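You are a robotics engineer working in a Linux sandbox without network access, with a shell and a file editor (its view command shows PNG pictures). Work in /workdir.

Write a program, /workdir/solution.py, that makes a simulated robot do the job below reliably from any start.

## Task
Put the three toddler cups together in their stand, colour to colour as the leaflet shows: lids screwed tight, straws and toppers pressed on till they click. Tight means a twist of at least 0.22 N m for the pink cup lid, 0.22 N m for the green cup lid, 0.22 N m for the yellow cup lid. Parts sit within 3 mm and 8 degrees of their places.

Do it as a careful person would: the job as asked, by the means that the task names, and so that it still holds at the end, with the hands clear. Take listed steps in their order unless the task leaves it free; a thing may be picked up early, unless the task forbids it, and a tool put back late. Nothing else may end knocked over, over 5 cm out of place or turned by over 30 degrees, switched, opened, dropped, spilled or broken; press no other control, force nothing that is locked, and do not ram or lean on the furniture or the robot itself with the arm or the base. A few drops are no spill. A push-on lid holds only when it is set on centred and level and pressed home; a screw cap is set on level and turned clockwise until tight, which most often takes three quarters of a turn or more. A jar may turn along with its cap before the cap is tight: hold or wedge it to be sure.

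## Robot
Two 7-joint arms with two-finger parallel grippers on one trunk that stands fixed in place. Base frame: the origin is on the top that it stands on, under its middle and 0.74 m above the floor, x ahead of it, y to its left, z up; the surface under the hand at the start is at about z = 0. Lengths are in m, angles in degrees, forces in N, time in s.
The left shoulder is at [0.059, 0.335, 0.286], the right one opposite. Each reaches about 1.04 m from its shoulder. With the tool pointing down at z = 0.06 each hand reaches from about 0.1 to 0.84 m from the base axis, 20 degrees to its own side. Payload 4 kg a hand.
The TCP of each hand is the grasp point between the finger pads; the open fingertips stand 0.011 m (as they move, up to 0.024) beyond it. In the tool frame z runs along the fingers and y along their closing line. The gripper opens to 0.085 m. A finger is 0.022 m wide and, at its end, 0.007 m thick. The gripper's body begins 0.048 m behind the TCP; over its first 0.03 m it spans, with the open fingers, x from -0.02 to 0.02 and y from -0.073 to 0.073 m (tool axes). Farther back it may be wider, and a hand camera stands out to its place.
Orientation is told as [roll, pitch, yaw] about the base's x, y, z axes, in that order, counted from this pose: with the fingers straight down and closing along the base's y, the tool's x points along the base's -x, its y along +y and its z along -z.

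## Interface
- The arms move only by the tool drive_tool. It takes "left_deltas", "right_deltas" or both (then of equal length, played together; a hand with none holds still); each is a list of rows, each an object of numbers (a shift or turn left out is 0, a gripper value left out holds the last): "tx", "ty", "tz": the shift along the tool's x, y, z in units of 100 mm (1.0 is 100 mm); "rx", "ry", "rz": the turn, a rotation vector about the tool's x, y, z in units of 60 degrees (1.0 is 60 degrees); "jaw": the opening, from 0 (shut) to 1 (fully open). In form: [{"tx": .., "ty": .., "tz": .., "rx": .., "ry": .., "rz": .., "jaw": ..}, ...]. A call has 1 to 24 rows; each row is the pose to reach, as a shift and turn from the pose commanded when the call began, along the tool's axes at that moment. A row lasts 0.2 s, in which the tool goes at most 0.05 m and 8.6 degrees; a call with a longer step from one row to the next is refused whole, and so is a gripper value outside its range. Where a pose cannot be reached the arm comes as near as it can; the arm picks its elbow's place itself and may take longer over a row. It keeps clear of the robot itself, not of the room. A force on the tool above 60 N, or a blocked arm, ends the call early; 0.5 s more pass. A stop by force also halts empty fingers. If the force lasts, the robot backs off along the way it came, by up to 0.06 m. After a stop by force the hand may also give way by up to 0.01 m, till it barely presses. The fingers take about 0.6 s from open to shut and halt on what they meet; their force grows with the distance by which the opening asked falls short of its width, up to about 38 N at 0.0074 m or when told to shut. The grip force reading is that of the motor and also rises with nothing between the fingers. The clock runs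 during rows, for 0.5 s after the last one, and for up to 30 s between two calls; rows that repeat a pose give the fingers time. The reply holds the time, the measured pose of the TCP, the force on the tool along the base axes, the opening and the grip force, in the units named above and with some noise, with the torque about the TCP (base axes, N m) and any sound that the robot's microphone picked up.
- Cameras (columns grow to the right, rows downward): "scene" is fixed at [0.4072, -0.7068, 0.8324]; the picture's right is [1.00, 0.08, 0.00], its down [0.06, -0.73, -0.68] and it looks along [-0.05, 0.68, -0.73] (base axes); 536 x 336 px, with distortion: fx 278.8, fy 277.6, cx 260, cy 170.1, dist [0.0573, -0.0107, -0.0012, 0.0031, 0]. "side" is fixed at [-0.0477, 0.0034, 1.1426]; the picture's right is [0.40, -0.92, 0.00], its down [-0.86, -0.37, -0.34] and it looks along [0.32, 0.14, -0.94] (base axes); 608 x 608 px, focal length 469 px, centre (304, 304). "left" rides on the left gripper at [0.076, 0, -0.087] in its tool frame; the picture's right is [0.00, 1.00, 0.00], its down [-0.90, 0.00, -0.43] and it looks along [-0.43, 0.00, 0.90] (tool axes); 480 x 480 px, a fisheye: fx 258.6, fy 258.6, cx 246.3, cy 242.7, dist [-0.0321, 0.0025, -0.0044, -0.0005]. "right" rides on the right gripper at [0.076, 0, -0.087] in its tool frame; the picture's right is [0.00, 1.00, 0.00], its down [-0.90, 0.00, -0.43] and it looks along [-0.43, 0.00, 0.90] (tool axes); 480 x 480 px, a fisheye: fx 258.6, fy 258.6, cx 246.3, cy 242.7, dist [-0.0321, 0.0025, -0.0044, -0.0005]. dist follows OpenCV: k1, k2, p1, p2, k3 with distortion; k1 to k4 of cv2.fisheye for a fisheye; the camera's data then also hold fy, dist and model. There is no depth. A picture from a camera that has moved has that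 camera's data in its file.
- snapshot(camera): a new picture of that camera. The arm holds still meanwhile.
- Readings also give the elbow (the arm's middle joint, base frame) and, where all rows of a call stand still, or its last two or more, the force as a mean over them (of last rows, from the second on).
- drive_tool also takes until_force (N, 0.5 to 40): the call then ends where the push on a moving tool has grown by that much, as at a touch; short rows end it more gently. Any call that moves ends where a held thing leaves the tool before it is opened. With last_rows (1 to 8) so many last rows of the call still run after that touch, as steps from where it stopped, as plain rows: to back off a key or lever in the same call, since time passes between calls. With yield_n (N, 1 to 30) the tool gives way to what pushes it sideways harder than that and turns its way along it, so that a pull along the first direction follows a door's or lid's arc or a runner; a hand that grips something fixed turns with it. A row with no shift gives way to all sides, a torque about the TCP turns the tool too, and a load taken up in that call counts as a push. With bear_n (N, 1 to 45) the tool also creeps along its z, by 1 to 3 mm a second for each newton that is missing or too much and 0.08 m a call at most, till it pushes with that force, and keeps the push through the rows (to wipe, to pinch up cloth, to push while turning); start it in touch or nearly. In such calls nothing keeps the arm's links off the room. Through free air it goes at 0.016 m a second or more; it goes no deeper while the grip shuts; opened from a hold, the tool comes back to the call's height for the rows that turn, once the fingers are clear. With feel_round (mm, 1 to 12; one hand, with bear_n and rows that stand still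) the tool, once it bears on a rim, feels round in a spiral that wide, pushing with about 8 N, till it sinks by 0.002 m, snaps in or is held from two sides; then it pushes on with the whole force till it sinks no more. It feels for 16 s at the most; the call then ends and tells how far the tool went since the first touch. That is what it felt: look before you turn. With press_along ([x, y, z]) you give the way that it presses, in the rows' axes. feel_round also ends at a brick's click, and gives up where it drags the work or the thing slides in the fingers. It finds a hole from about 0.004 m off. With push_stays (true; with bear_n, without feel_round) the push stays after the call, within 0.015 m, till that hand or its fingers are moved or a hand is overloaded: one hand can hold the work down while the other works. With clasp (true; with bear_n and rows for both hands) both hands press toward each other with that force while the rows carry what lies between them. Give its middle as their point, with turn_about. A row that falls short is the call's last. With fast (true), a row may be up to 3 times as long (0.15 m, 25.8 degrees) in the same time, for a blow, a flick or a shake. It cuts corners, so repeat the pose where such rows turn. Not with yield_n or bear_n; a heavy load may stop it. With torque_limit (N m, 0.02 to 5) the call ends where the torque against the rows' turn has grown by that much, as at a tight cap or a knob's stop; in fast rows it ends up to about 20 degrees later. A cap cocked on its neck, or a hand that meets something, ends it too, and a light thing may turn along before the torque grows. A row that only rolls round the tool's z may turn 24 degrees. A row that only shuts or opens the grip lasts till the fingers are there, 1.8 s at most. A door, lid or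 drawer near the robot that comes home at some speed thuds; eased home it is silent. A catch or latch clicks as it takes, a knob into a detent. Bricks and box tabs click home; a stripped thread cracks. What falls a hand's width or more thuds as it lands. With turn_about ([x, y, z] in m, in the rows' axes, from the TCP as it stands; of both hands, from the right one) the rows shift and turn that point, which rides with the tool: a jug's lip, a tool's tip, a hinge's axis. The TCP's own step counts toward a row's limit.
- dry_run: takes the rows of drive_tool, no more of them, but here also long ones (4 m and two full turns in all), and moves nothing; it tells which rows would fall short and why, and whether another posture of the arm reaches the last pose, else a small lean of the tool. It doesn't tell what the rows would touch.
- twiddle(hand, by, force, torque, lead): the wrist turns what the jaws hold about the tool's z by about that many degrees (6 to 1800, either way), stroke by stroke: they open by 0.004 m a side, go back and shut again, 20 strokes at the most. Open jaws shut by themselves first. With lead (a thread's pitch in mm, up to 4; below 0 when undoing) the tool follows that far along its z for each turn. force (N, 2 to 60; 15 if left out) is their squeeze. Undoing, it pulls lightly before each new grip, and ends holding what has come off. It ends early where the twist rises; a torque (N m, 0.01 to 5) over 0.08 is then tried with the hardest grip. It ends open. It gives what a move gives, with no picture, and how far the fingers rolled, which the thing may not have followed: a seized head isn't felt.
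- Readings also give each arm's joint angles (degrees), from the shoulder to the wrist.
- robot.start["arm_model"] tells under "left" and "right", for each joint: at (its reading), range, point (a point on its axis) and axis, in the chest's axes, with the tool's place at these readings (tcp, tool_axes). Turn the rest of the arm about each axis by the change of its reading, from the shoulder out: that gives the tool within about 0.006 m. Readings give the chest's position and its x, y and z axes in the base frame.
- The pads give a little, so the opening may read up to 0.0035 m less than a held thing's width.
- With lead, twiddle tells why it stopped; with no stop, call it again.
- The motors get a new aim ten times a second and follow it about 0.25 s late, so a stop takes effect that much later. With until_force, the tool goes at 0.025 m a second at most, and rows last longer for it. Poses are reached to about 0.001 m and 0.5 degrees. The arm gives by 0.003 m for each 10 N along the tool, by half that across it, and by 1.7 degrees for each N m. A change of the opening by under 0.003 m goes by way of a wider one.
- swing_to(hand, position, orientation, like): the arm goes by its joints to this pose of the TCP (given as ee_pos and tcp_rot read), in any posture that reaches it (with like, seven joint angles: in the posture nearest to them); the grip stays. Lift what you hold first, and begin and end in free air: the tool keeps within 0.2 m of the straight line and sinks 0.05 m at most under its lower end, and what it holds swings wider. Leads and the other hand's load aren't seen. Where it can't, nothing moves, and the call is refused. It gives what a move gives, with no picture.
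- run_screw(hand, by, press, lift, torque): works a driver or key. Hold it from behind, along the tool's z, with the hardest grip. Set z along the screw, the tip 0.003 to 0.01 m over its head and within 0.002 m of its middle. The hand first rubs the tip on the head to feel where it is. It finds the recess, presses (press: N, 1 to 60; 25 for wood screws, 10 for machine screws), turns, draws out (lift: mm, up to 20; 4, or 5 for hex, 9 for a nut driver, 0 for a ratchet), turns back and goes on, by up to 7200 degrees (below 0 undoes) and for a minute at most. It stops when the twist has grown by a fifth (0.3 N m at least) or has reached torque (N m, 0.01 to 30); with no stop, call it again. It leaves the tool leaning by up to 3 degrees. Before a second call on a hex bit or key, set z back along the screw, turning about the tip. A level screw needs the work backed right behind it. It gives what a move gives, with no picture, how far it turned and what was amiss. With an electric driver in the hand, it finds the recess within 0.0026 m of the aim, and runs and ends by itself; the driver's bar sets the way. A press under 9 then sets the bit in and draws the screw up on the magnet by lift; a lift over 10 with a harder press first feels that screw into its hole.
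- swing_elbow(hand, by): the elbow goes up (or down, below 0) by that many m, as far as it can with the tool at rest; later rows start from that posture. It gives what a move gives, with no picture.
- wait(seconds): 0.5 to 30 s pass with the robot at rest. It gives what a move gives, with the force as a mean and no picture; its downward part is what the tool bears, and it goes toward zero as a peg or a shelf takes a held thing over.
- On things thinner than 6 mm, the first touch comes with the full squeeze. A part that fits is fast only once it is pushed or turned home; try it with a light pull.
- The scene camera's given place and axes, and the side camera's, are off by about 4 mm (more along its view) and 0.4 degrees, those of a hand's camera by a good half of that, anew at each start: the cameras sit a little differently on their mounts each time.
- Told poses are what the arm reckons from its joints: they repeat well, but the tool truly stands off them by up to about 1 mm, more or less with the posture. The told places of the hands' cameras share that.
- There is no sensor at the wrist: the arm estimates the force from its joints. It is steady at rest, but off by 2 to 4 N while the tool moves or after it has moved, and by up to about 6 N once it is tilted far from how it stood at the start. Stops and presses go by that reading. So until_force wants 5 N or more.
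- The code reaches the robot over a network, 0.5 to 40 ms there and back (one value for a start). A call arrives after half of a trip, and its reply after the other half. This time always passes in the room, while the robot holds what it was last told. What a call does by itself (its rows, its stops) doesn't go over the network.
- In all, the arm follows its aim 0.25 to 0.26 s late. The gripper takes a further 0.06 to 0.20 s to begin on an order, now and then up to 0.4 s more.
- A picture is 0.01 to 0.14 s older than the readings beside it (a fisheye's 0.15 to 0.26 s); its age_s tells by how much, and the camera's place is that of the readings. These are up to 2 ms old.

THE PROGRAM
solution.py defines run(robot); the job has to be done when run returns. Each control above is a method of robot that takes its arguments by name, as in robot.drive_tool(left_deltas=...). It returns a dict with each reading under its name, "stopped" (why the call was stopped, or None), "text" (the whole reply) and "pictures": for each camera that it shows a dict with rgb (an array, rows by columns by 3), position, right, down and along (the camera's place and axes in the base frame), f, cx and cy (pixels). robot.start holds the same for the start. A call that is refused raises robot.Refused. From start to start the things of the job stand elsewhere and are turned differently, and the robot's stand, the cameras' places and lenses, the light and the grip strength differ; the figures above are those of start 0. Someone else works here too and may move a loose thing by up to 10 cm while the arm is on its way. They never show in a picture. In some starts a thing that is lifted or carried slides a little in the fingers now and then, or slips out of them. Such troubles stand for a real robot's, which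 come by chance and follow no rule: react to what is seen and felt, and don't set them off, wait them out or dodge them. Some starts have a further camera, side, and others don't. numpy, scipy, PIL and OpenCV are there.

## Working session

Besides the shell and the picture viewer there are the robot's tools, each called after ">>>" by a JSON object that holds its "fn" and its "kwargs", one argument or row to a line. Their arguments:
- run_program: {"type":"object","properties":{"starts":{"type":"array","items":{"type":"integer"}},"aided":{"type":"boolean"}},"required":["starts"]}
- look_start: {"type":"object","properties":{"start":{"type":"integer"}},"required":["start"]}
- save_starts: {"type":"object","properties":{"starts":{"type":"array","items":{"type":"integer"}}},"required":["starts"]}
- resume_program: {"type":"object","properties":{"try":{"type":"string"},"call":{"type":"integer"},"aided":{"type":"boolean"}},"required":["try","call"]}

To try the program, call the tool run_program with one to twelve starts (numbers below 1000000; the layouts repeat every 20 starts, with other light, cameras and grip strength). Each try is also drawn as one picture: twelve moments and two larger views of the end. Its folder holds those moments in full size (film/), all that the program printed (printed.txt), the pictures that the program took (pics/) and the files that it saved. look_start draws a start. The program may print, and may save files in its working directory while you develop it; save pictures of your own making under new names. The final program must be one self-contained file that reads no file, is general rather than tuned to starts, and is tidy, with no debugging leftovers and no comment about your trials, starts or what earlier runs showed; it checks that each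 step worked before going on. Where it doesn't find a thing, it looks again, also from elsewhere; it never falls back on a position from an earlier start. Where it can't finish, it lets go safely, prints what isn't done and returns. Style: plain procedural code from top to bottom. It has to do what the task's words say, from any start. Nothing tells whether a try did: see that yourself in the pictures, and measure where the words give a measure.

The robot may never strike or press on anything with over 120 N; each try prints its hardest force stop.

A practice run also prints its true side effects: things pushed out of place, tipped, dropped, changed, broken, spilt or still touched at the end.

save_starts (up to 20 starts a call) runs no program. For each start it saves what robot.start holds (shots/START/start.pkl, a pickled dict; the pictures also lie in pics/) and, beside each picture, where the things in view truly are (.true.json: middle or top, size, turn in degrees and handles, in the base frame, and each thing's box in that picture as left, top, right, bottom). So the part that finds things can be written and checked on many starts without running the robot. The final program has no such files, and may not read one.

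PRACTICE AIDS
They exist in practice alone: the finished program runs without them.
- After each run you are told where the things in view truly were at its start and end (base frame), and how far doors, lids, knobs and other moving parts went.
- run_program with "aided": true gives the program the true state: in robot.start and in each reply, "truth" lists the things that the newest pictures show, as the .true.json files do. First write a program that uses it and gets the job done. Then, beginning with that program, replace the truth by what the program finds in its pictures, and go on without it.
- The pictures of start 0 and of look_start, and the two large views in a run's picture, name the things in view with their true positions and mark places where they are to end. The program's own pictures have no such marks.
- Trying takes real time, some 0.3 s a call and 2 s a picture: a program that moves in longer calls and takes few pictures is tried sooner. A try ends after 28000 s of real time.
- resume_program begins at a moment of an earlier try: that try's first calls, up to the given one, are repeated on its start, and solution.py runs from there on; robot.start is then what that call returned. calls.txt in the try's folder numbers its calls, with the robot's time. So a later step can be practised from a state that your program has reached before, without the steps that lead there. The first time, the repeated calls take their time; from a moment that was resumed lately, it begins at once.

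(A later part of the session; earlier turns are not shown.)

>>> {"fn": "run_program", "kwargs": {
  "starts": [400,402,404,405,407,410,411,412,414,417],
  "aided": true
}}

```text
start 400: the program ran to its end; ended at 1762 s after 1118 calls; force stops 0; side effects: none; picture: runs/028_start400/film.png
truly, at the start (base frame, m): bamboo cup stand middle [0.351, 0.143, 0.013], turned -77.0 degrees; pink cup boot middle [0.248, 0.377, 0.021], turned 39.0 degrees; pink toddler cup middle [0.14, 0.262, 0.048], turned -19.0 degrees; straw seal middle [0.358, -0.394, 0.017], turned 155.0 degrees; green cup boot middle [0.25, 0.545, 0.021], turned -5.0 degrees; green toddler cup middle [0.338, 0.544, 0.052], turned -34.0 degrees; straw seal middle [0.185, -0.311, 0.018], turned -32.0 degrees; yellow cup boot middle [0.146, 0.505, 0.017], turned 26.0 degrees; yellow toddler cup middle [0.458, 0.453, 0.052], turned -109.0 degrees; straw seal middle [0.577, -0.328, 0.015], turned 180.0 degrees; pink cup lid middle [0.329, -0.257, 0.023], turned 43.0 degrees; pink drinking straw middle [0.583, -0.241, 0.026], turned 148.0 degrees; rabbit topper middle [0.464, 0.585, 0.032], turned 68.0 degrees; green cup lid middle [0.373, -0.101, 0.019], turned 76.0 degrees; green drinking straw middle [0.293, -0.348, 0.03], turned 134.0 degrees; frog topper middle [0.402, 0.571, 0.026], turned -178.0 degrees
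truly, at the end (base frame, m): bamboo cup stand middle [0.351, 0.143, 0.013], turned -79.0 degrees; pink cup boot middle [0.336, 0.243, 0.032], turned 27.0 degrees; pink toddler cup middle [0.336, 0.244, 0.066], turned -108.0 degrees; straw seal middle [0.355, 0.145, 0.079], turned 125.0 degrees; green cup boot middle [0.356, 0.144, 0.032], turned -118.0 degrees; green toddler cup middle [0.355, 0.144, 0.066], turned 179.0 degrees; straw seal middle [0.185, -0.311, 0.018], turned -32.0 degrees; yellow cup boot middle [0.376, 0.047, 0.032], turned -50.0 degrees; yellow toddler cup middle [0.377, 0.047, 0.066], turned -169.0 degrees; straw seal middle [0.336, 0.244, 0.079], turned 153.0 degrees; pink cup lid middle [0.336, 0.244, 0.12], turned 125.0 degrees; pink drinking straw middle [0.336, 0.244, 0.155], turned -174.0 degrees; rabbit topper middle [0.336, 0.244, 0.195], turned 23.0 degrees; green cup lid middle [0.355, 0.144, 0.12], turned -169.0 degrees; green drinking straw middle [0.355, 0.144, 0.155], turned 119.0 degrees; frog topper middle [0.355, 0.144, 0.188], turned 121.0 degrees
[369 601s] yellow seal: the fingers met something
[424 697s] yellow seal: the fingers met something
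[481 794s] yellow seal: the fingers met something
[535 889s] yellow seal: the fingers met something
[589 984s] yellow seal: the fingers met something
[643 1077s] yellow seal: the fingers met something
[697 1169s] yellow seal: the fingers met something
[1118 1762s] Not done: yellow seal, yellow lid, yellow straw, yellow topper

start 402: the program ran to its end; ended at 1616 s after 1080 calls; force stops 0; side effects: none; picture: runs/028_start402/film.png
truly, at the start (base frame, m): bamboo cup stand middle [0.308, -0.083, 0.013], turned -96.0 degrees; pink cup boot middle [0.263, 0.303, 0.021], turned -5.0 degrees; pink toddler cup middle [0.434, 0.268, 0.052], turned 64.0 degrees; straw seal middle [0.141, -0.146, 0.015], turned -35.0 degrees; green cup boot middle [0.317, 0.227, 0.021], turned -90.0 degrees; green toddler cup middle [0.45, 0.365, 0.052], turned 114.0 degrees; straw seal middle [0.403, -0.376, 0.019], turned 101.0 degrees; yellow cup boot middle [0.317, 0.403, 0.021], turned -90.0 degrees; yellow toddler cup middle [0.343, 0.152, 0.048], turned 5.0 degrees; straw seal middle [0.423, -0.578, 0.015], turned -88.0 degrees; pink cup lid middle [0.295, -0.45, 0.023], turned -162.0 degrees; pink drinking straw middle [0.508, -0.52, 0.026], turned -98.0 degrees; rabbit topper middle [0.112, 0.229, 0.028], turned -137.0 degrees; green cup lid middle [0.279, -0.353, 0.023], turned -2.0 degrees; green drinking straw middle [0.18, -0.352, 0.03], turned 82.0 degrees; frog topper middle [0.217, 0.235, 0.026], turned -59.0 degrees
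truly, at the end (base frame, m): bamboo cup stand middle [0.308, -0.082, 0.013], turned -96.0 degrees; pink cup boot middle [0.323, 0.018, 0.032], turned -55.0 degrees; pink toddler cup middle [0.323, 0.018, 0.066], turned -56.0 degrees; straw seal middle [0.302, -0.181, 0.079], turned -14.0 degrees; green cup boot middle [0.312, -0.082, 0.032], turned -152.0 degrees; green toddler cup middle [0.312, -0.082, 0.066], turned -17.0 degrees; straw seal middle [0.312, -0.081, 0.079], turned 29.0 degrees; yellow cup boot middle [0.302, -0.181, 0.032], turned -69.0 degrees; yellow toddler cup middle [0.302, -0.181, 0.066], turned -100.0 degrees; straw seal middle [0.323, 0.018, 0.079], turned 111.0 degrees; pink cup lid middle [0.323, 0.018, 0.12], turned -6.0 degrees; pink drinking straw middle [0.323, 0.018, 0.155], turned -23.0 degrees; rabbit topper middle [0.323, 0.018, 0.195], turned -138.0 degrees; green cup lid middle [0.312, -0.082, 0.12], turned 97.0 degrees; green drinking straw middle [0.312, -0.082, 0.155], turned 81.0 degrees; frog topper middle [0.312, -0.082, 0.188], turned -89.0 degrees
[365 609s] green seal: it sits badly in the fingers
[1080 1616s] All three cups are together.

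start 404: the program ran to its end; ended at 1435 s after 980 calls; force stops 0; side effects: none; picture: runs/028_start404/film.png
truly, at the start (base frame, m): bamboo cup stand middle [0.321, 0.125, 0.013], turned 77.0 degrees; pink cup boot middle [0.301, 0.456, 0.021], turned 72.0 degrees; pink toddler cup middle [0.575, 0.423, 0.048], turned -133.0 degrees; straw seal middle [0.163, -0.051, 0.015], turned 82.0 degrees; green cup boot middle [0.382, 0.388, 0.021], turned -90.0 degrees; green toddler cup middle [0.477, 0.369, 0.052], turned -78.0 degrees; straw seal middle [0.519, -0.262, 0.017], turned -119.0 degrees; yellow cup boot middle [0.149, 0.531, 0.017], turned 3.0 degrees; yellow toddler cup middle [0.465, 0.525, 0.052], turned -55.0 degrees; straw seal middle [0.291, -0.29, 0.019], turned -156.0 degrees; pink cup lid middle [0.374, -0.431, 0.019], turned 26.0 degrees; pink drinking straw middle [0.157, -0.272, 0.026], turned 82.0 degrees; rabbit topper middle [0.174, 0.301, 0.028], turned 125.0 degrees; green cup lid middle [0.36, -0.087, 0.019], turned 101.0 degrees; green drinking straw middle [0.282, -0.426, 0.026], turned -151.0 degrees; frog topper middle [0.145, 0.442, 0.022], turned 40.0 degrees
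truly, at the end (base frame, m): bamboo cup stand middle [0.321, 0.126, 0.013], turned 77.0 degrees; pink cup boot middle [0.292, 0.03, 0.032], turned -8.0 degrees; pink toddler cup middle [0.291, 0.031, 0.066], turned 65.0 degrees; straw seal middle [0.291, 0.031, 0.079], turned -43.0 degrees; green cup boot middle [0.316, 0.128, 0.032], turned -163.0 degrees; green toddler cup middle [0.316, 0.129, 0.066], turned 162.0 degrees; yellow cup boot middle [0.339, 0.225, 0.032], turned -28.0 degrees; yellow toddler cup middle [0.339, 0.226, 0.066], turned -171.0 degrees; straw seal middle [0.339, 0.226, 0.079], turned -161.0 degrees; pink cup lid middle [0.291, 0.031, 0.12], turned -115.0 degrees; pink drinking straw middle [0.291, 0.031, 0.155], turned 82.0 degrees; rabbit topper middle [0.291, 0.031, 0.195], turned 95.0 degrees; green cup lid middle [0.316, 0.129, 0.12], turned -148.0 degrees; green drinking straw middle [0.316, 0.129, 0.155], turned -91.0 degrees; frog topper middle [0.316, 0.129, 0.188], turned 55.0 degrees; yellow cup lid middle [0.339, 0.226, 0.12], turned -129.0 degrees
[980 1435s] All three cups are together.

start 405: the program ran to its end; ended at 1424 s after 986 calls; force stops 0; side effects: none; picture: runs/028_start405/film.png
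truly, at the start (base frame, m): bamboo cup stand middle [0.273, -0.05, 0.013], turned -90.0 degrees; pink cup boot middle [0.518, 0.277, 0.017], turned 158.0 degrees; pink toddler cup middle [0.214, 0.407, 0.052], turned 15.0 degrees; straw seal middle [0.481, -0.308, 0.02], turned 61.0 degrees; green cup boot middle [0.407, 0.326, 0.021], turned 112.0 degrees; green toddler cup middle [0.32, 0.334, 0.052], turned -136.0 degrees; straw seal middle [0.274, -0.535, 0.022], turned -123.0 degrees; yellow cup boot middle [0.151, 0.137, 0.017], turned -13.0 degrees; yellow toddler cup middle [0.546, 0.378, 0.048], turned 10.0 degrees; straw seal middle [0.193, -0.581, 0.015], turned -94.0 degrees; pink cup lid middle [0.058, -0.234, 0.019], turned -113.0 degrees; pink drinking straw middle [0.457, -0.459, 0.03], turned 35.0 degrees; rabbit topper middle [0.3, 0.139, 0.028], turned 29.0 degrees; green cup lid middle [0.158, -0.085, 0.019], turned 160.0 degrees; green drinking straw middle [0.158, -0.368, 0.03], turned -41.0 degrees; frog topper middle [0.108, 0.067, 0.022], turned -114.0 degrees
truly, at the end (base frame, m): bamboo cup stand middle [0.274, -0.05, 0.013], turned -90.0 degrees; pink cup boot middle [0.28, 0.05, 0.032], turned 106.0 degrees; pink toddler cup middle [0.28, 0.05, 0.066], turned -28.0 degrees; straw seal middle [0.281, 0.05, 0.079], turned -58.0 degrees; green cup boot middle [0.279, -0.05, 0.032], turned 58.0 degrees; green toddler cup middle [0.279, -0.049, 0.066], turned 90.0 degrees; yellow cup boot middle [0.279, -0.15, 0.032], turned -51.0 degrees; yellow toddler cup middle [0.279, -0.151, 0.066], turned -138.0 degrees; pink cup lid middle [0.28, 0.05, 0.12], turned -15.0 degrees; pink drinking straw middle [0.28, 0.05, 0.155], turned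 110.0 degrees; rabbit topper middle [0.28, 0.05, 0.195], turned 29.0 degrees; green cup lid middle [0.279, -0.049, 0.12], turned -89.0 degrees; green drinking straw middle [0.279, -0.049, 0.155], turned -57.0 degrees; frog topper middle [0.279, -0.049, 0.188], turned -143.0 degrees; yellow cup lid middle [0.279, -0.151, 0.12], turned -26.0 degrees; yellow drinking straw middle [0.279, -0.151, 0.155], turned -91.0 degrees
[986 1424s] All three cups are together.

start 407: the program ran to its end; ended at 1473 s after 1025 calls; force stops 0; side effects: none; picture: runs/028_start407/film.png
truly, at the start (base frame, m): bamboo cup stand middle [0.339, 0.05, 0.013], turned -94.0 degrees; pink cup boot middle [0.358, 0.415, 0.021], turned -90.0 degrees; pink toddler cup middle [0.489, 0.324, 0.052], turned -84.0 degrees; straw seal middle [0.547, -0.432, 0.017], turned -112.0 degrees; green cup boot middle [0.397, 0.249, 0.017], turned 89.0 degrees; green toddler cup middle [0.29, 0.343, 0.052], turned -179.0 degrees; straw seal middle [0.407, -0.313, 0.019], turned -107.0 degrees; yellow cup boot middle [0.358, 0.503, 0.021], turned -90.0 degrees; yellow toddler cup middle [0.453, 0.428, 0.052], turned -18.0 degrees; straw seal middle [0.236, -0.415, 0.022], turned -159.0 degrees; pink cup lid middle [0.321, -0.33, 0.023], turned -89.0 degrees; pink drinking straw middle [0.209, -0.124, 0.026], turned -138.0 degrees; rabbit topper middle [0.234, 0.494, 0.032], turned -25.0 degrees; green cup lid middle [0.572, -0.324, 0.019], turned 134.0 degrees; green drinking straw middle [0.397, -0.419, 0.03], turned 33.0 degrees; frog topper middle [0.559, 0.317, 0.022], turned -51.0 degrees
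truly, at the end (base frame, m): bamboo cup stand middle [0.341, 0.05, 0.013], turned -93.0 degrees; pink cup boot middle [0.351, 0.15, 0.032], turned -143.0 degrees; pink toddler cup middle [0.351, 0.15, 0.066], turned 160.0 degrees; straw seal middle [0.352, 0.151, 0.079], turned 106.0 degrees; green cup boot middle [0.346, 0.049, 0.032], turned 54.0 degrees; green toddler cup middle [0.347, 0.049, 0.066], turned 61.0 degrees; straw seal middle [0.341, -0.05, 0.079], turned 133.0 degrees; yellow cup boot middle [0.341, -0.05, 0.032], turned -172.0 degrees; yellow toddler cup middle [0.342, -0.05, 0.066], turned -169.0 degrees; straw seal middle [0.347, 0.049, 0.079], turned 90.0 degrees; pink cup lid middle [0.351, 0.15, 0.12], turned -20.0 degrees; pink drinking straw middle [0.351, 0.15, 0.155], turned -93.0 degrees; rabbit topper middle [0.351, 0.15, 0.195], turned -10.0 degrees; green cup lid middle [0.347, 0.049, 0.12], turned -84.0 degrees; green drinking straw middle [0.347, 0.049, 0.155], turned 109.0 degrees; frog topper middle [0.347, 0.049, 0.188], turned -106.0 degrees
[1025 1473s] All three cups are together.

start 410: the program ran to its end; ended at 1407 s after 967 calls; force stops 0; side effects: none; picture: runs/028_start410/film.png
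truly, at the start (base frame, m): bamboo cup stand middle [0.334, 0.094, 0.013], turned -108.0 degrees; pink cup boot middle [0.36, 0.393, 0.021], turned 75.0 degrees; pink toddler cup middle [0.277, 0.456, 0.052], turned -103.0 degrees; straw seal middle [0.541, -0.248, 0.017], turned -74.0 degrees; green cup boot middle [0.28, 0.3, 0.017], turned -100.0 degrees; green toddler cup middle [0.567, 0.461, 0.048], turned 63.0 degrees; straw seal middle [0.486, -0.185, 0.019], turned 173.0 degrees; yellow cup boot middle [0.469, 0.557, 0.021], turned 129.0 degrees; yellow toddler cup middle [0.597, 0.569, 0.048], turned 166.0 degrees; straw seal middle [0.502, -0.354, 0.017], turned 72.0 degrees; pink cup lid middle [0.348, -0.294, 0.023], turned 157.0 degrees; pink drinking straw middle [0.41, -0.098, 0.026], turned -157.0 degrees; rabbit topper middle [0.462, 0.351, 0.032], turned 5.0 degrees; green cup lid middle [0.171, 0.088, 0.019], turned 43.0 degrees; green drinking straw middle [0.274, -0.387, 0.03], turned -65.0 degrees; frog topper middle [0.164, 0.496, 0.022], turned -37.0 degrees
truly, at the end (base frame, m): bamboo cup stand middle [0.335, 0.094, 0.013], turned -108.0 degrees; pink cup boot middle [0.371, 0.188, 0.032], turned 52.0 degrees; pink toddler cup middle [0.371, 0.189, 0.066], turned -178.0 degrees; straw seal middle [0.371, 0.189, 0.079], turned 138.0 degrees; green cup boot middle [0.339, 0.092, 0.032], turned -126.0 degrees; green toddler cup middle [0.338, 0.092, 0.066], turned -75.0 degrees; straw seal middle [0.308, -0.002, 0.079], turned 15.0 degrees; yellow cup boot middle [0.309, -0.002, 0.032], turned 37.0 degrees; yellow toddler cup middle [0.308, -0.002, 0.066], turned -44.0 degrees; straw seal middle [0.338, 0.092, 0.079], turned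 129.0 degrees; pink cup lid middle [0.371, 0.189, 0.12], turned -121.0 degrees; pink drinking straw middle [0.371, 0.189, 0.155], turned -127.0 degrees; rabbit topper middle [0.371, 0.189, 0.195], turned -25.0 degrees; green cup lid middle [0.338, 0.092, 0.12], turned 123.0 degrees; green drinking straw middle [0.338, 0.092, 0.155], turned -5.0 degrees; frog topper middle [0.338, 0.092, 0.188], turned -22.0 degrees
[967 1407s] All three cups are together.

start 411: the program ran to its end; ended at 1454 s after 991 calls; force stops 0; side effects: none; picture: runs/028_start411/film.png
truly, at the start (base frame, m): bamboo cup stand middle [0.329, 0.047, 0.013], turned -80.0 degrees; pink cup boot middle [0.159, 0.234, 0.017], turned -176.0 degrees; pink toddler cup middle [0.297, 0.47, 0.052], turned -63.0 degrees; straw seal middle [0.355, -0.407, 0.018], turned 167.0 degrees; green cup boot middle [0.578, 0.394, 0.017], turned 97.0 degrees; green toddler cup middle [0.494, 0.534, 0.052], turned -79.0 degrees; straw seal middle [0.514, -0.275, 0.019], turned -4.0 degrees; yellow cup boot middle [0.162, 0.493, 0.017], turned 82.0 degrees; yellow toddler cup middle [0.405, 0.433, 0.052], turned 74.0 degrees; straw seal middle [0.289, -0.225, 0.019], turned -101.0 degrees; pink cup lid middle [0.563, -0.398, 0.019], turned 115.0 degrees; pink drinking straw middle [0.141, -0.268, 0.026], turned 105.0 degrees; rabbit topper middle [0.345, 0.541, 0.032], turned 79.0 degrees; green cup lid middle [0.158, -0.018, 0.019], turned -60.0 degrees; green drinking straw middle [0.222, -0.39, 0.03], turned -147.0 degrees; frog topper middle [0.403, 0.281, 0.022], turned -170.0 degrees
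truly, at the end (base frame, m): bamboo cup stand middle [0.33, 0.049, 0.013], turned -81.0 degrees; pink cup boot middle [0.319, 0.149, 0.032], turned 158.0 degrees; pink toddler cup middle [0.319, 0.15, 0.066], turned -122.0 degrees; straw seal middle [0.319, 0.149, 0.079], turned 139.0 degrees; green cup boot middle [0.335, 0.049, 0.032], turned -1.0 degrees; green toddler cup middle [0.335, 0.05, 0.066], turned 131.0 degrees; straw seal middle [0.351, -0.049, 0.079], turned -42.0 degrees; yellow cup boot middle [0.351, -0.049, 0.032], turned 75.0 degrees; yellow toddler cup middle [0.351, -0.048, 0.066], turned -79.0 degrees; straw seal middle [0.334, 0.05, 0.079], turned -115.0 degrees; pink cup lid middle [0.319, 0.15, 0.12], turned -59.0 degrees; pink drinking straw middle [0.319, 0.15, 0.155], turned 105.0 degrees; rabbit topper middle [0.319, 0.15, 0.195], turned 4.0 degrees; green cup lid middle [0.335, 0.05, 0.12], turned 70.0 degrees; green drinking straw middle [0.335, 0.05, 0.155], turned -162.0 degrees; frog topper middle [0.335, 0.05, 0.188], turned 159.0 degrees
[991 1454s] All three cups are together.

start 412: the program ran to its end; ended at 2308 s after 1548 calls; force stops 0; side effects: none; picture: runs/028_start412/film.png
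truly, at the start (base frame, m): bamboo cup stand middle [0.273, -0.05, 0.013], turned -90.0 degrees; pink cup boot middle [0.215, 0.417, 0.021], turned 24.0 degrees; pink toddler cup middle [0.358, 0.148, 0.048], turned 7.0 degrees; straw seal middle [0.276, -0.254, 0.017], turned -131.0 degrees; green cup boot middle [0.308, 0.227, 0.021], turned -90.0 degrees; green toddler cup middle [0.264, 0.316, 0.052], turned 175.0 degrees; straw seal middle [0.452, -0.489, 0.021], turned -130.0 degrees; yellow cup boot middle [0.191, 0.22, 0.021], turned -81.0 degrees; yellow toddler cup middle [0.301, 0.419, 0.052], turned -152.0 degrees; straw seal middle [0.133, -0.552, 0.015], turned 4.0 degrees; pink cup lid middle [0.27, -0.46, 0.023], turned 145.0 degrees; pink drinking straw middle [0.34, -0.257, 0.026], turned 122.0 degrees; rabbit topper middle [0.144, 0.133, 0.028], turned -174.0 degrees; green cup lid middle [0.371, -0.336, 0.023], turned -101.0 degrees; green drinking straw middle [0.154, -0.457, 0.03], turned -98.0 degrees; frog topper middle [0.152, 0.069, 0.022], turned 92.0 degrees
truly, at the end (base frame, m): bamboo cup stand middle [0.274, -0.05, 0.013], turned -90.0 degrees; pink cup boot middle [0.279, 0.049, 0.032], turned -61.0 degrees; pink toddler cup middle [0.279, 0.048, 0.066], turned -82.0 degrees; straw seal middle [0.278, 0.048, 0.079], turned -153.0 degrees; green cup boot middle [0.279, -0.051, 0.032], turned -127.0 degrees; green toddler cup middle [0.279, -0.052, 0.066], turned 57.0 degrees; straw seal middle [0.279, -0.052, 0.079], turned -31.0 degrees; yellow cup boot middle [0.281, -0.151, 0.032], turned -15.0 degrees; yellow toddler cup middle [0.281, -0.152, 0.066], turned -118.0 degrees; straw seal middle [0.301, 0.281, 0.019],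 turned 73.0 degrees; pink cup lid middle [0.279, 0.048, 0.12], turned -28.0 degrees; pink drinking straw middle [0.279, 0.048, 0.155], turned 138.0 degrees; rabbit topper middle [0.279, 0.048, 0.195], turned 172.0 degrees; green cup lid middle [0.279, -0.052, 0.12], turned 12.0 degrees; green drinking straw middle [0.279, -0.052, 0.155], turned -82.0 degrees; frog topper middle [0.279, -0.052, 0.188], turned 62.0 degrees
[262 431s] yellow cup: stopped (left hand): the held thing left the tool; the commanded pose is now the measured one
[510 804s] yellow seal: it won't go in
[611 960s] yellow seal: it won't go in
[708 1108s] yellow seal: it won't go in
[811 1252s] yellow seal: it won't go in
[913 1409s] yellow seal: it won't go in
[1016 1562s] yellow seal: it won't go in
[1116 1710s] yellow seal: it won't go in
[1548 2308s] Not done: yellow seal, yellow lid, yellow straw, yellow topper

start 414: the program ran to its end; ended at 1497 s after 1001 calls; force stops 0; side effects: none; picture: runs/028_start414/film.png
truly, at the start (base frame, m): bamboo cup stand middle [0.273, 0.15, 0.013], turned -90.0 degrees; pink cup boot middle [0.112, 0.583, 0.017], turned 115.0 degrees; pink toddler cup middle [0.254, 0.343, 0.048], turned -11.0 degrees; straw seal middle [0.264, -0.134, 0.019], turned -130.0 degrees; green cup boot middle [0.379, 0.417, 0.021], turned -138.0 degrees; green toddler cup middle [0.416, 0.585, 0.052], turned -61.0 degrees; straw seal middle [0.328, -0.373, 0.017], turned -159.0 degrees; yellow cup boot middle [0.277, 0.525, 0.021], turned 55.0 degrees; yellow toddler cup middle [0.522, 0.449, 0.048], turned 9.0 degrees; straw seal middle [0.08, -0.209, 0.015], turned -146.0 degrees; pink cup lid middle [0.53, -0.204, 0.019], turned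 -93.0 degrees; pink drinking straw middle [0.175, 0.086, 0.026], turned -136.0 degrees; rabbit topper middle [0.233, 0.628, 0.032], turned 50.0 degrees; green cup lid middle [0.202, -0.051, 0.019], turned -4.0 degrees; green drinking straw middle [0.237, -0.397, 0.011], turned 180.0 degrees; frog topper middle [0.386, 0.507, 0.026], turned -66.0 degrees
truly, at the end (base frame, m): bamboo cup stand middle [0.278, 0.152, 0.013], turned -92.0 degrees; pink cup boot middle [0.285, 0.252, 0.032], turned 60.0 degrees; pink toddler cup middle [0.285, 0.253, 0.066], turned -99.0 degrees; straw seal middle [0.279, 0.054, 0.079], turned 119.0 degrees; green cup boot middle [0.284, 0.152, 0.032], turned 141.0 degrees; green toddler cup middle [0.284, 0.152, 0.066], turned 147.0 degrees; straw seal middle [0.285, 0.252, 0.079], turned 66.0 degrees; yellow cup boot middle [0.279, 0.053, 0.032], turned 1.0 degrees; yellow toddler cup middle [0.279, 0.053, 0.066], turned -154.0 degrees; straw seal middle [0.283, 0.152, 0.079], turned 94.0 degrees; pink cup lid middle [0.285, 0.253, 0.12], turned 79.0 degrees; pink drinking straw middle [0.285, 0.253, 0.155], turned -136.0 degrees; rabbit topper middle [0.285, 0.253, 0.195], turned -25.0 degrees; green cup lid middle [0.284, 0.152, 0.12], turned 115.0 degrees; green drinking straw middle [0.284, 0.152, 0.155], turned 94.0 degrees; frog topper middle [0.284, 0.152, 0.188], turned -126.0 degrees
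[1001 1497s] All three cups are together.

start 417: the program ran to its end; ended at 1634 s after 1085 calls; force stops 0; side effects: none; picture: runs/028_start417/film.png
truly, at the start (base frame, m): bamboo cup stand middle [0.383, 0.12, 0.013], turned -91.0 degrees; pink cup boot middle [0.264, 0.555, 0.021], turned 175.0 degrees; pink toddler cup middle [0.233, 0.442, 0.052], turned -170.0 degrees; straw seal middle [0.514, -0.259, 0.019], turned 115.0 degrees; green cup boot middle [0.566, 0.436, 0.017], turned -69.0 degrees; green toddler cup middle [0.35, 0.568, 0.052], turned -75.0 degrees; straw seal middle [0.206, -0.392, 0.02], turned 123.0 degrees; yellow cup boot middle [0.163, 0.566, 0.017], turned -171.0 degrees; yellow toddler cup middle [0.381, 0.388, 0.052], turned -5.0 degrees; straw seal middle [0.231, -0.175, 0.022], turned -121.0 degrees; pink cup lid middle [0.316, -0.372, 0.023], turned -97.0 degrees; pink drinking straw middle [0.408, -0.11, 0.009], turned -170.0 degrees; rabbit topper middle [0.267, 0.295, 0.028], turned 69.0 degrees; green cup lid middle [0.196, 0.011, 0.019], turned -178.0 degrees; green drinking straw middle [0.361, -0.095, 0.026], turned 117.0 degrees; frog topper middle [0.208, 0.281, 0.022], turned -35.0 degrees
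truly, at the end (base frame, m): bamboo cup stand middle [0.383, 0.121, 0.013], turned -91.0 degrees; pink cup boot middle [0.389, 0.221, 0.032], turned 60.0 degrees; pink toddler cup middle [0.389, 0.221, 0.066], turned 112.0 degrees; straw seal middle [0.387, 0.122, 0.079], turned 122.0 degrees; green cup boot middle [0.388, 0.121, 0.032], turned -138.0 degrees; green toddler cup middle [0.387, 0.122, 0.066], turned 139.0 degrees; straw seal middle [0.389, 0.221, 0.079], turned 79.0 degrees; yellow cup boot middle [0.385, 0.021, 0.032], turned 146.0 degrees; yellow toddler cup middle [0.384, 0.021, 0.066], turned -148.0 degrees; straw seal middle [0.384, 0.022, 0.079], turned 106.0 degrees; pink cup lid middle [0.389, 0.221, 0.12], turned -15.0 degrees; pink drinking straw middle [0.389, 0.221, 0.155], turned 48.0 degrees; rabbit topper middle [0.389, 0.221, 0.195], turned 54.0 degrees; green cup lid middle [0.387, 0.122, 0.12], turned -96.0 degrees; green drinking straw middle [0.387, 0.122, 0.155], turned 132.0 degrees; frog topper middle [0.387, 0.122, 0.188], turned -50.0 degrees
[1085 1634s] All three cups are together.
```

```bash
cd /workdir; grep -n "" runs/028_start400/log.txt | sed -n '/FIT yellow seal try 1/,/FIT yellow seal try 3/p' | cut -c1-260 | head -60
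```

```text
173:[358 579s] === FIT yellow seal try 1 (array([ 0.1839, -0.3109,  0.0206]), array([-0.5021, -0.8528,  0.1434]))
174:[358 579s] plan right cost 179 lean -15 w 0.014 open 0.032/0.032 cpu 1.1
175:[358 579s] route right 0.02 False 2 cpu 0.1
176:[362 591s] measure 1 score 0.65 [ 0.1842 -0.3092  0.0204] err [-0.8  1.8  2.4] tilt 82.3/82
177:[362 591s] plan right cost 160 lean -15 w 0.014 open 0.032/0.032 cpu 0.7
178:[365 595s] measure 2 score 0.57 [ 0.1846 -0.3077  0.0184] err [-0.4  3.3  0.4] tilt 81.8/82
179:[365 595s] plan right cost 144 lean -15 w 0.014 open 0.032/0.032 cpu 0.4
180:[369 601s]   cmd drive_tool right {'until_force': 10} stopped: stopped in row 3 (right hand): the force on the tool changed by as much as was asked; the commanded pose now lies on the row's line, as far along as the tool got [] pos [0.1527, -0.3719, 0.0333
181:[369 601s] PRINT yellow seal: the fingers met something
182:[372 604s] === FIT yellow seal try 2 (array([ 0.1846, -0.3077,  0.0184]), array([-0.4929, -0.8583,  0.1431]))
183:[372 604s] --- SURVEY
184:[372 604s] route right 0.02 False 2 cpu 0.0
185:[413 656s] stand True [  0.357    0.1444 281.0909]
186:[413 656s] stock cpu 19 [  0.357    0.1444 281.0909] yseal:0.50t81 plid:0.86t0 glid:0.90t0 ylid:0.87t0 pstraw:0.80t0 gstraw:0.78t0 ystraw:0.82t0 ptopper:0.69t0 gtopper:0.67t0 ytopper:0.75t0
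187:[413 656s] plan right cost 229 lean -15 w 0.014 open 0.032/0.032 cpu 1.0
188:[417 688s] measure 1 score 0.65 [ 0.1844 -0.3093  0.0201] err [-0.6  1.7  2.1] tilt 82.0/82
189:[417 688s] plan right cost 209 lean -15 w 0.014 open 0.032/0.032 cpu 0.9
190:[420 691s] measure 2 score 0.59 [ 0.1846 -0.3074  0.0183] err [-0.4  3.6  0.3] tilt 82.1/82
191:[420 691s] plan right cost 193 lean -15 w 0.014 open 0.032/0.032 cpu 0.7
192:[424 697s]   cmd drive_tool right {'until_force': 10} stopped: stopped in row 4 (right hand): the force on the tool changed by as much as was asked; the commanded pose now lies on the row's line, as far along as the tool got [] pos [0.1544, -0.3705, 0.0334
193:[424 697s] PRINT yellow seal: the fingers met something
194:[427 700s] === FIT yellow seal try 3 (array([ 0.1846, -0.3074,  0.0183]), array([-0.4906, -0.8604,  0.138 ]))
```

```bash
cd /workdir; sed -n '/FIT yellow cup try 1/,/FIT yellow seal try 2/p' runs/028_start412/log.txt | cut -c1-240 | head -130
```

```text
[242 401s] === FIT yellow cup try 1 (array([0.3004, 0.4194, 0.051 ]), array([0., 0., 1.]))
[242 401s] plan left cost 66 lean -15 w 0.052 open 0.070/0.070 cpu 0.9
[242 401s] route left 0.02 False 2 cpu 0.1
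[246 408s] measure 1 score 0.90 [0.3    0.4193 0.051 ] err [-1.   0.3 -1. ] tilt 0.0/0
[246 408s] plan left cost 55 lean -15 w 0.052 open 0.070/0.070 cpu 1.0
[246 408s] route left 0.02 False 2 cpu 0.0
[250 414s] measure 2 score 0.88 [0.3002 0.4193 0.051 ] err [-0.8  0.3 -1. ] tilt 0.0/0
[250 414s] plan left cost 44 lean -15 w 0.052 open 0.070/0.070 cpu 0.3
[253 416s] measure 2 score 0.85 [0.3002 0.4193 0.051 ] err [-0.8  0.3 -1. ] tilt 0.0/0
[253 416s] plan left cost 44 lean -15 w 0.052 open 0.070/0.070 cpu 0.2
[259 424s] gripped left 0.0515 29.8 F [1.2, 2.2, -0.9]
[260 426s] route left 0.02 False 3 cpu 0.3
[262 431s]   cmd swing_to left {} stopped: stopped (left hand): the held thing left the tool; the commanded pose is now the measured one ['heard: thud'] pos [0.2919, -0.013, 0.2336] F [1.9, -0.2, -0.5] 
[262 431s] PRINT yellow cup: stopped (left hand): the held thing left the tool; the commanded pose is now the measured one
[263 433s] === FIT yellow cup try 2 None
[263 433s] --- SURVEY
[302 479s] stand True [  0.2794  -0.0509 270.2603]
[302 479s] stock cpu 23 [  0.2794  -0.0509 270.2603] ycup:0.76t89 pseal:0.57t75 gseal:0.55t78 yseal:0.48t77 plid:0.84t0 glid:0.83t0 ylid:0.75t0 pstraw:0.77t0 gstraw:0.77t0 ystraw:0.70t0 ptopper:0.77t0 gtopper:0.86t0 ytopper:0.86t0
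[302 479s] plan right cost 328 lean 75 w 0.052 open 0.070/0.070 cpu 1.2
[304 505s] route right 0.02 False 2 cpu 0.0
[308 517s] measure 1 score 0.74 [0.1881 0.3824 0.029 ] err [ 1.1 -0.6 -1. ] tilt 88.7/90
[308 517s] plan right cost 290 lean 75 w 0.052 open 0.070/0.070 cpu 0.8
[312 521s] measure 2 score 0.72 [0.188  0.3824 0.0291] err [ 1.  -0.6 -0.9] tilt 88.8/90
[312 521s] plan right cost 284 lean 75 w 0.052 open 0.070/0.070 cpu 0.7
[313 523s] route right 0.02 False 2 cpu 0.0
[317 527s] measure 2 score 0.72 [0.188  0.3822 0.0293] err [ 1.  -0.8 -0.7] tilt 88.8/90
[317 527s] plan right cost 283 lean 75 w 0.052 open 0.070/0.070 cpu 1.0
[324 536s] gripped right 0.0515 29.5 F [-0.9, -0.2, -0.5]
[325 539s] route right 0.02 False 4 cpu 0.4
[331 549s] in hand w 0.0512 CHANGED [ 2.5 -0.  13.1] 10.0 err [-2.1  3.5 -0.7] tilt 10.2/179
[331 549s] stand False [  0.2794  -0.0509 270.2603]
[331 549s] stack yellow boot True score 0.83 [ 0.282  -0.1547  0.014 ] off ring [ 2.1 -3.8] err [ 3.  -4.7 -1.2] tilt 0.0/0
[331 549s] seat True [ 0.282  -0.1547  0.018 ] err [ 3.  -4.7 -1.2] tilt 0.0/0
[334 552s] in hand w 0.0512  [0. 0. 0.] 0.0 err [-1.7  3.5 -2.1] tilt 0.2/171
[334 552s] stand False [  0.2794  -0.0509 270.2603]
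[334 552s] stack yellow boot True score 0.73 [ 0.2798 -0.1505  0.014 ] off ring [-0.   0.3] err [ 0.8 -0.5 -1.2] tilt 0.0/0
[334 552s] seat True [ 0.2798 -0.1505  0.018 ] err [ 0.8 -0.5 -1.2] tilt 0.0/0
[342 560s]   cmd drive_tool right {'until_force': 7} stopped: stopped in row 9 (right hand): the force on the tool changed by as much as was asked; the commanded pose now lies on the row's line, as far along as the tool got [] pos [0.2884, 
[343 577s]   cmd drive_tool right {'bear_n': 7, 'feel_round': 3} stopped: None [] pos [0.2886, -0.1669, 0.122] F [1.2, 2.9, 7.2] 7, 0.52] right_width: 0.0512 right_grip_force: 29.3 right_joint angles: [-49.5, 70.7, -58.6, 118.0, 0.1, 51.5, 
[344 578s]   cmd drive_tool right {'until_force': 8} stopped: stopped in row 5 (right hand): the force on the tool changed by as much as was asked; the commanded pose now lies on the row's line, as far along as the tool got [] pos [0.2896, 
[345 595s]   cmd drive_tool right {'bear_n': 7, 'feel_round': 3} stopped: None [] pos [0.2865, -0.1651, 0.1185] F [5.3, -0.1, 8.5] , -0.01] right_width: 0.0512 right_grip_force: 29.2 right_joint angles: [-49.8, 70.5, -59.2, 119.3, 1.3, 49.5
[346 597s]   cmd drive_tool right {'until_force': 10} stopped: stopped in row 6 (right hand): the force on the tool changed by as much as was asked; the commanded pose now lies on the row's line, as far along as the tool got [] pos [0.2865,
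[346 597s] insert False foot [ 0.279  -0.1487  0.0411] F [0.1, 0.2, -0.3]
[347 598s] route right 0.02 False 3 cpu 0.1
[352 604s] in hand w 0.0512 CHANGED [-3.1  0.1 -7.5] 7.0 err [-0.7  0.7 -2.6] tilt 6.9/172
[352 604s] stand False [  0.2794  -0.0509 270.2603]
[352 604s] stack yellow boot True score 0.73 [ 0.2798 -0.1505  0.014 ] off ring [0.  0.4] err [-0.2 -0.5 -1.2] tilt 0.0/0
[352 604s] seat True [ 0.2798 -0.1505  0.018 ] err [-0.2 -0.5 -1.2] tilt 0.0/0
[352 604s] route right 0.02 False 2 cpu 0.1
[356 609s] in hand w 0.0512  [0. 0. 0.] 0.0 err [-0.6  1.1 -1.8] tilt 0.2/179
[356 609s] stand False [  0.2794  -0.0509 270.2603]
[356 609s] stack yellow boot True score 0.64 [ 0.2808 -0.1509  0.014 ] off ring [ 1.  -0.1] err [ 0.8 -0.9 -1.2] tilt 0.0/0
[356 609s] seat True [ 0.2808 -0.1509  0.018 ] err [ 0.8 -0.9 -1.2] tilt 0.0/0
[365 623s]   cmd drive_tool right {'until_force': 7} stopped: stopped in row 14 (right hand): the force on the tool changed by as much as was asked; the commanded pose now lies on the row's line, as far along as the tool got [] pos [0.2895,
[365 623s] insert True foot [ 0.2793 -0.1502  0.0173] F [1.4, 1.3, 1.9]
[369 627s] stack yellow cup True score 0.52 [ 0.281  -0.1514  0.018 ] off ring [ 1.2 -0.6] err [-0.   0.6 -1. ] tilt 0.0/180
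[369 627s] === FIT pink seal try 1 (array([ 0.2754, -0.2561,  0.016 ]), array([ 0.1395, -0.9568,  0.2551]))
[369 627s] plan right cost 136 lean -30 w 0.014 open 0.032/0.032 cpu 0.5
[371 630s] route right 0.02 False 2 cpu 0.1
[375 634s] measure 1 score 0.72 [ 0.2754 -0.2545  0.016 ] err [-0.6 -0.5 -1. ] tilt 74.1/74
[375 634s] plan right cost 118 lean -30 w 0.014 open 0.032/0.032 cpu 0.2
[379 638s] measure 2 score 0.70 [ 0.2752 -0.2547  0.0167] err [-0.8 -0.7 -0.3] tilt 74.2/74
[379 638s] plan right cost 117 lean -30 w 0.014 open 0.032/0.032 cpu 0.2
[387 647s] gripped right 0.0141 30.0 F [-1.6, 0.9, 1.8]
[388 650s] route right 0.02 False 3 cpu 0.4
[393 659s] in hand w 0.0141  [0. 0. 0.] 0.0 err [ 0.2 -1.   0.1] tilt 0.2/1
[393 659s] stand False [  0.2794  -0.0509 270.2603]
[393 659s] stack pink cup True score 0.68 [0.2789 0.0489 0.018 ] off ring [ 0.  -0.2] err [ 0.9 -1.1 -1. ] tilt 0.0/0
[393 659s] seat True [0.2789 0.0489 0.029 ] err [ 0.9 -1.1 -1. ] tilt 0.0/0
[393 659s] route right 0.02 False 2 cpu 0.1
[397 663s] in hand w 0.0141  [0. 0. 0.] 0.0 err [ 0.8 -1.  -0. ] tilt 0.2/1
[397 663s] stand True [  0.281   -0.0516 270.131 ]
[397 663s] stack pink cup True score 0.78 [0.2791 0.0484 0.018 ] off ring [-1.6 -0. ] err [ 1.1 -1.6 -1. ] tilt 0.0/0
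[397 663s] seat True [0.2791 0.0484 0.029 ] err [ 1.1 -1.6 -1. ] tilt 0.0/0
[405 675s]   cmd drive_tool right {'until_force': 7} stopped: stopped in row 12 (right hand): the force on the tool changed by as much as was asked; the commanded pose now lies on the row's line, as far along as the tool got [] pos [0.2776,
[405 675s] insert True foot [0.2789 0.0483 0.0296] F [1.1, 0.0, 4.1]
[410 679s] stack pink seal True score 0.88 [0.2787 0.0482 0.029 ] off ring [-2.  -0.2] err [ 0.7 -0.8 -0.8] tilt 0.0/0
[410 679s] === FIT green seal try 1 (array([ 0.4499, -0.4896,  0.0214]), array([-0.7262,  0.6553,  0.2078]))
[410 679s] plan right cost 174 lean -75 w 0.014 open 0.032/0.032 cpu 0.8
[411 681s] route right 0.02 False 2 cpu 0.1
[415 688s] measure 1 score 0.68 [ 0.4516 -0.4905  0.0213] err [-0.4 -1.5  0.3] tilt 81.5/79
[415 688s] plan right cost 176 lean -75 w 0.014 open 0.032/0.032 cpu 0.9
[416 690s] route right 0.02 False 2 cpu 0.0
[420 694s] measure 2 score 0.63 [ 0.4516 -0.4898  0.0201] err [-0.4 -0.8 -0.9] tilt 80.1/79
[420 694s] plan right cost 159 lean -75 w 0.014 open 0.032/0.032 cpu 0.6
[429 704s] gripped right 0.0141 29.7 F [1.4, 1.6, 1.3]
[430 707s] route right 0.02 False 2 cpu 0.1
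[434 714s] in hand w 0.0141  [0. 0. 0.] 0.0 err [ 1.5 -0.   0.4] tilt 0.1/1
[434 714s] stand False [  0.281   -0.0516 270.131 ]
[434 714s] stack green cup True score 0.73 [ 0.282  -0.0527  0.018 ] off ring [ 1.1 -1.1] err [ 3.  -0.7 -1. ] tilt 0.0/0
[434 714s] seat True [ 0.282  -0.0527  0.029 ] err [ 3.  -0.7 -1. ] tilt 0.0/0
[437 716s] in hand w 0.0141  [0. 0. 0.] 0.0 err [0.8 0.1 0.1] tilt 0.1/1
[437 716s] stand False [  0.281   -0.0516 270.131 ]
[437 716s] stack green cup True score 0.72 [ 0.2821 -0.0525  0.018 ] off ring [ 1.1 -1. ] err [ 3.1 -0.5 -1. ] tilt 0.0/0
[437 716s] seat True [ 0.2821 -0.0525  0.029 ] err [ 3.1 -0.5 -1. ] tilt 0.0/0
[445 728s]   cmd drive_tool right {'until_force': 7} stopped: stopped in row 11 (right hand): the force on the tool changed by as much as was asked; the commanded pose now lies on the row's line, as far along as the tool got [] pos [0.2699,
[445 728s] insert True foot [ 0.2821 -0.0524  0.0295] F [0.8, 2.5, 2.6]
[450 732s] stack green seal True score 0.54 [ 0.2816 -0.0524  0.029 ] off ring [ 0.7 -0.8] err [ 1.6 -0.4 -0.8] tilt 0.0/0
[450 732s] === FIT yellow seal try 1 (array([ 0.1332, -0.5505,  0.0209]), array([ 0.1035, -0.9678,  0.2295]))
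[450 732s] plan right cost 155 lean -45 w 0.014 open 0.032/0.032 cpu 0.8
[451 734s] route right 0.02 False 3 cpu 0.3
[453 736s] REFUSED swing_to it found no way there; nothing moved
[453 736s] route right 0.012 False 2 cpu 0.2
[457 746s] measure 1 score 0.69 [ 0.1326 -0.5522  0.0207] err [-0.4 -0.2  5.7] tilt 76.8/76
[457 746s] plan right cost 122 lean -45 w 0.014 open 0.032/0.032 cpu 0.2
[461 750s] measure 2 score 0.69 [ 0.1315 -0.5525  0.0152] err [-1.5 -0.5  0.2] tilt 76.1/76
[461 750s] plan right cost 121 lean -45 w 0.014 open 0.032/0.032 cpu 0.3
[470 760s] gripped right 0.0141 29.8 F [1.2, 2.6, 0.6]
[471 762s] route right 0.02 False 2 cpu 0.3
[475 771s] in hand w 0.0141  [0. 0. 0.] 0.0 err [ 0.9 -0.8  0.4] tilt 0.1/1
[475 771s] stand False [  0.281   -0.0516 270.131 ]
[475 771s] stack yellow cup True score 0.45 [ 0.2805 -0.1529  0.018 ] off ring [-0.7 -1.4] err [-0.5 -0.9 -1. ] tilt 0.0/180
[475 771s] seat True [ 0.2805 -0.1529  0.029 ] err [-0.5 -0.9 -1. ] tilt 0.0/180
[475 771s] route right 0.02 False 2 cpu 0.1
[479 775s] in hand w 0.0141  [0. 0. 0.] 0.0 err [ 0.  -0.5  0.4] tilt 0.2/1
[479 775s] stand True [  0.2816  -0.052  270.1878]
[479 775s] stack yellow cup True score 0.46 [ 0.2812 -0.1553  0.018 ] off ring [-0.7 -3.3] err [ 0.2 -3.3 -1. ] tilt 0.0/180
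[479 775s] seat True [ 0.2812 -0.1553  0.029 ] err [ 0.2 -3.3 -1. ] tilt 0.0/180
[483 780s]   cmd drive_tool right {'until_force': 8} stopped: stopped in row 5 (right hand): the force on the tool changed by as much as was asked; the commanded pose now lies on the row's line, as far along as the tool got [] pos [0.2815, 
[483 780s] insert False foot [ 0.2813 -0.1553  0.1137] F [1.9, 1.8, 2.0]
[484 780s] route right 0.02 False 2 cpu 0.1
[488 784s] in hand w 0.0141  [0. 0. 0.] 0.0 err [ 1.1 -0.7  0.7] tilt 0.2/1
[488 784s] stand False [  0.2816  -0.052  270.1878]
[488 784s] stack yellow cup True score 0.49 [ 0.2805 -0.1549  0.018 ] off ring [-1.4 -2.9] err [-0.5 -2.9 -1. ] tilt 0.0/180
[488 784s] seat True [ 0.2805 -0.1549  0.029 ] err [-0.5 -2.9 -1. ] tilt 0.0/180
[488 784s] route right 0.02 False 2 cpu 0.0
[492 787s] in hand w 0.0141  [0. 0. 0.] 0.0 err [ 0.5 -0.4  0.3] tilt 0.1/0
[492 787s] stand True [  0.2818  -0.0519 270.1983]
[492 787s] stack yellow cup True score 0.48 [ 0.2826 -0.1547  0.018 ] off ring [ 0.4 -2.8] err [ 1.6 -2.7 -1. ] tilt 0.0/180
[492 787s] seat True [ 0.2826 -0.1547  0.029 ] err [ 1.6 -2.7 -1. ] tilt 0.0/180
```

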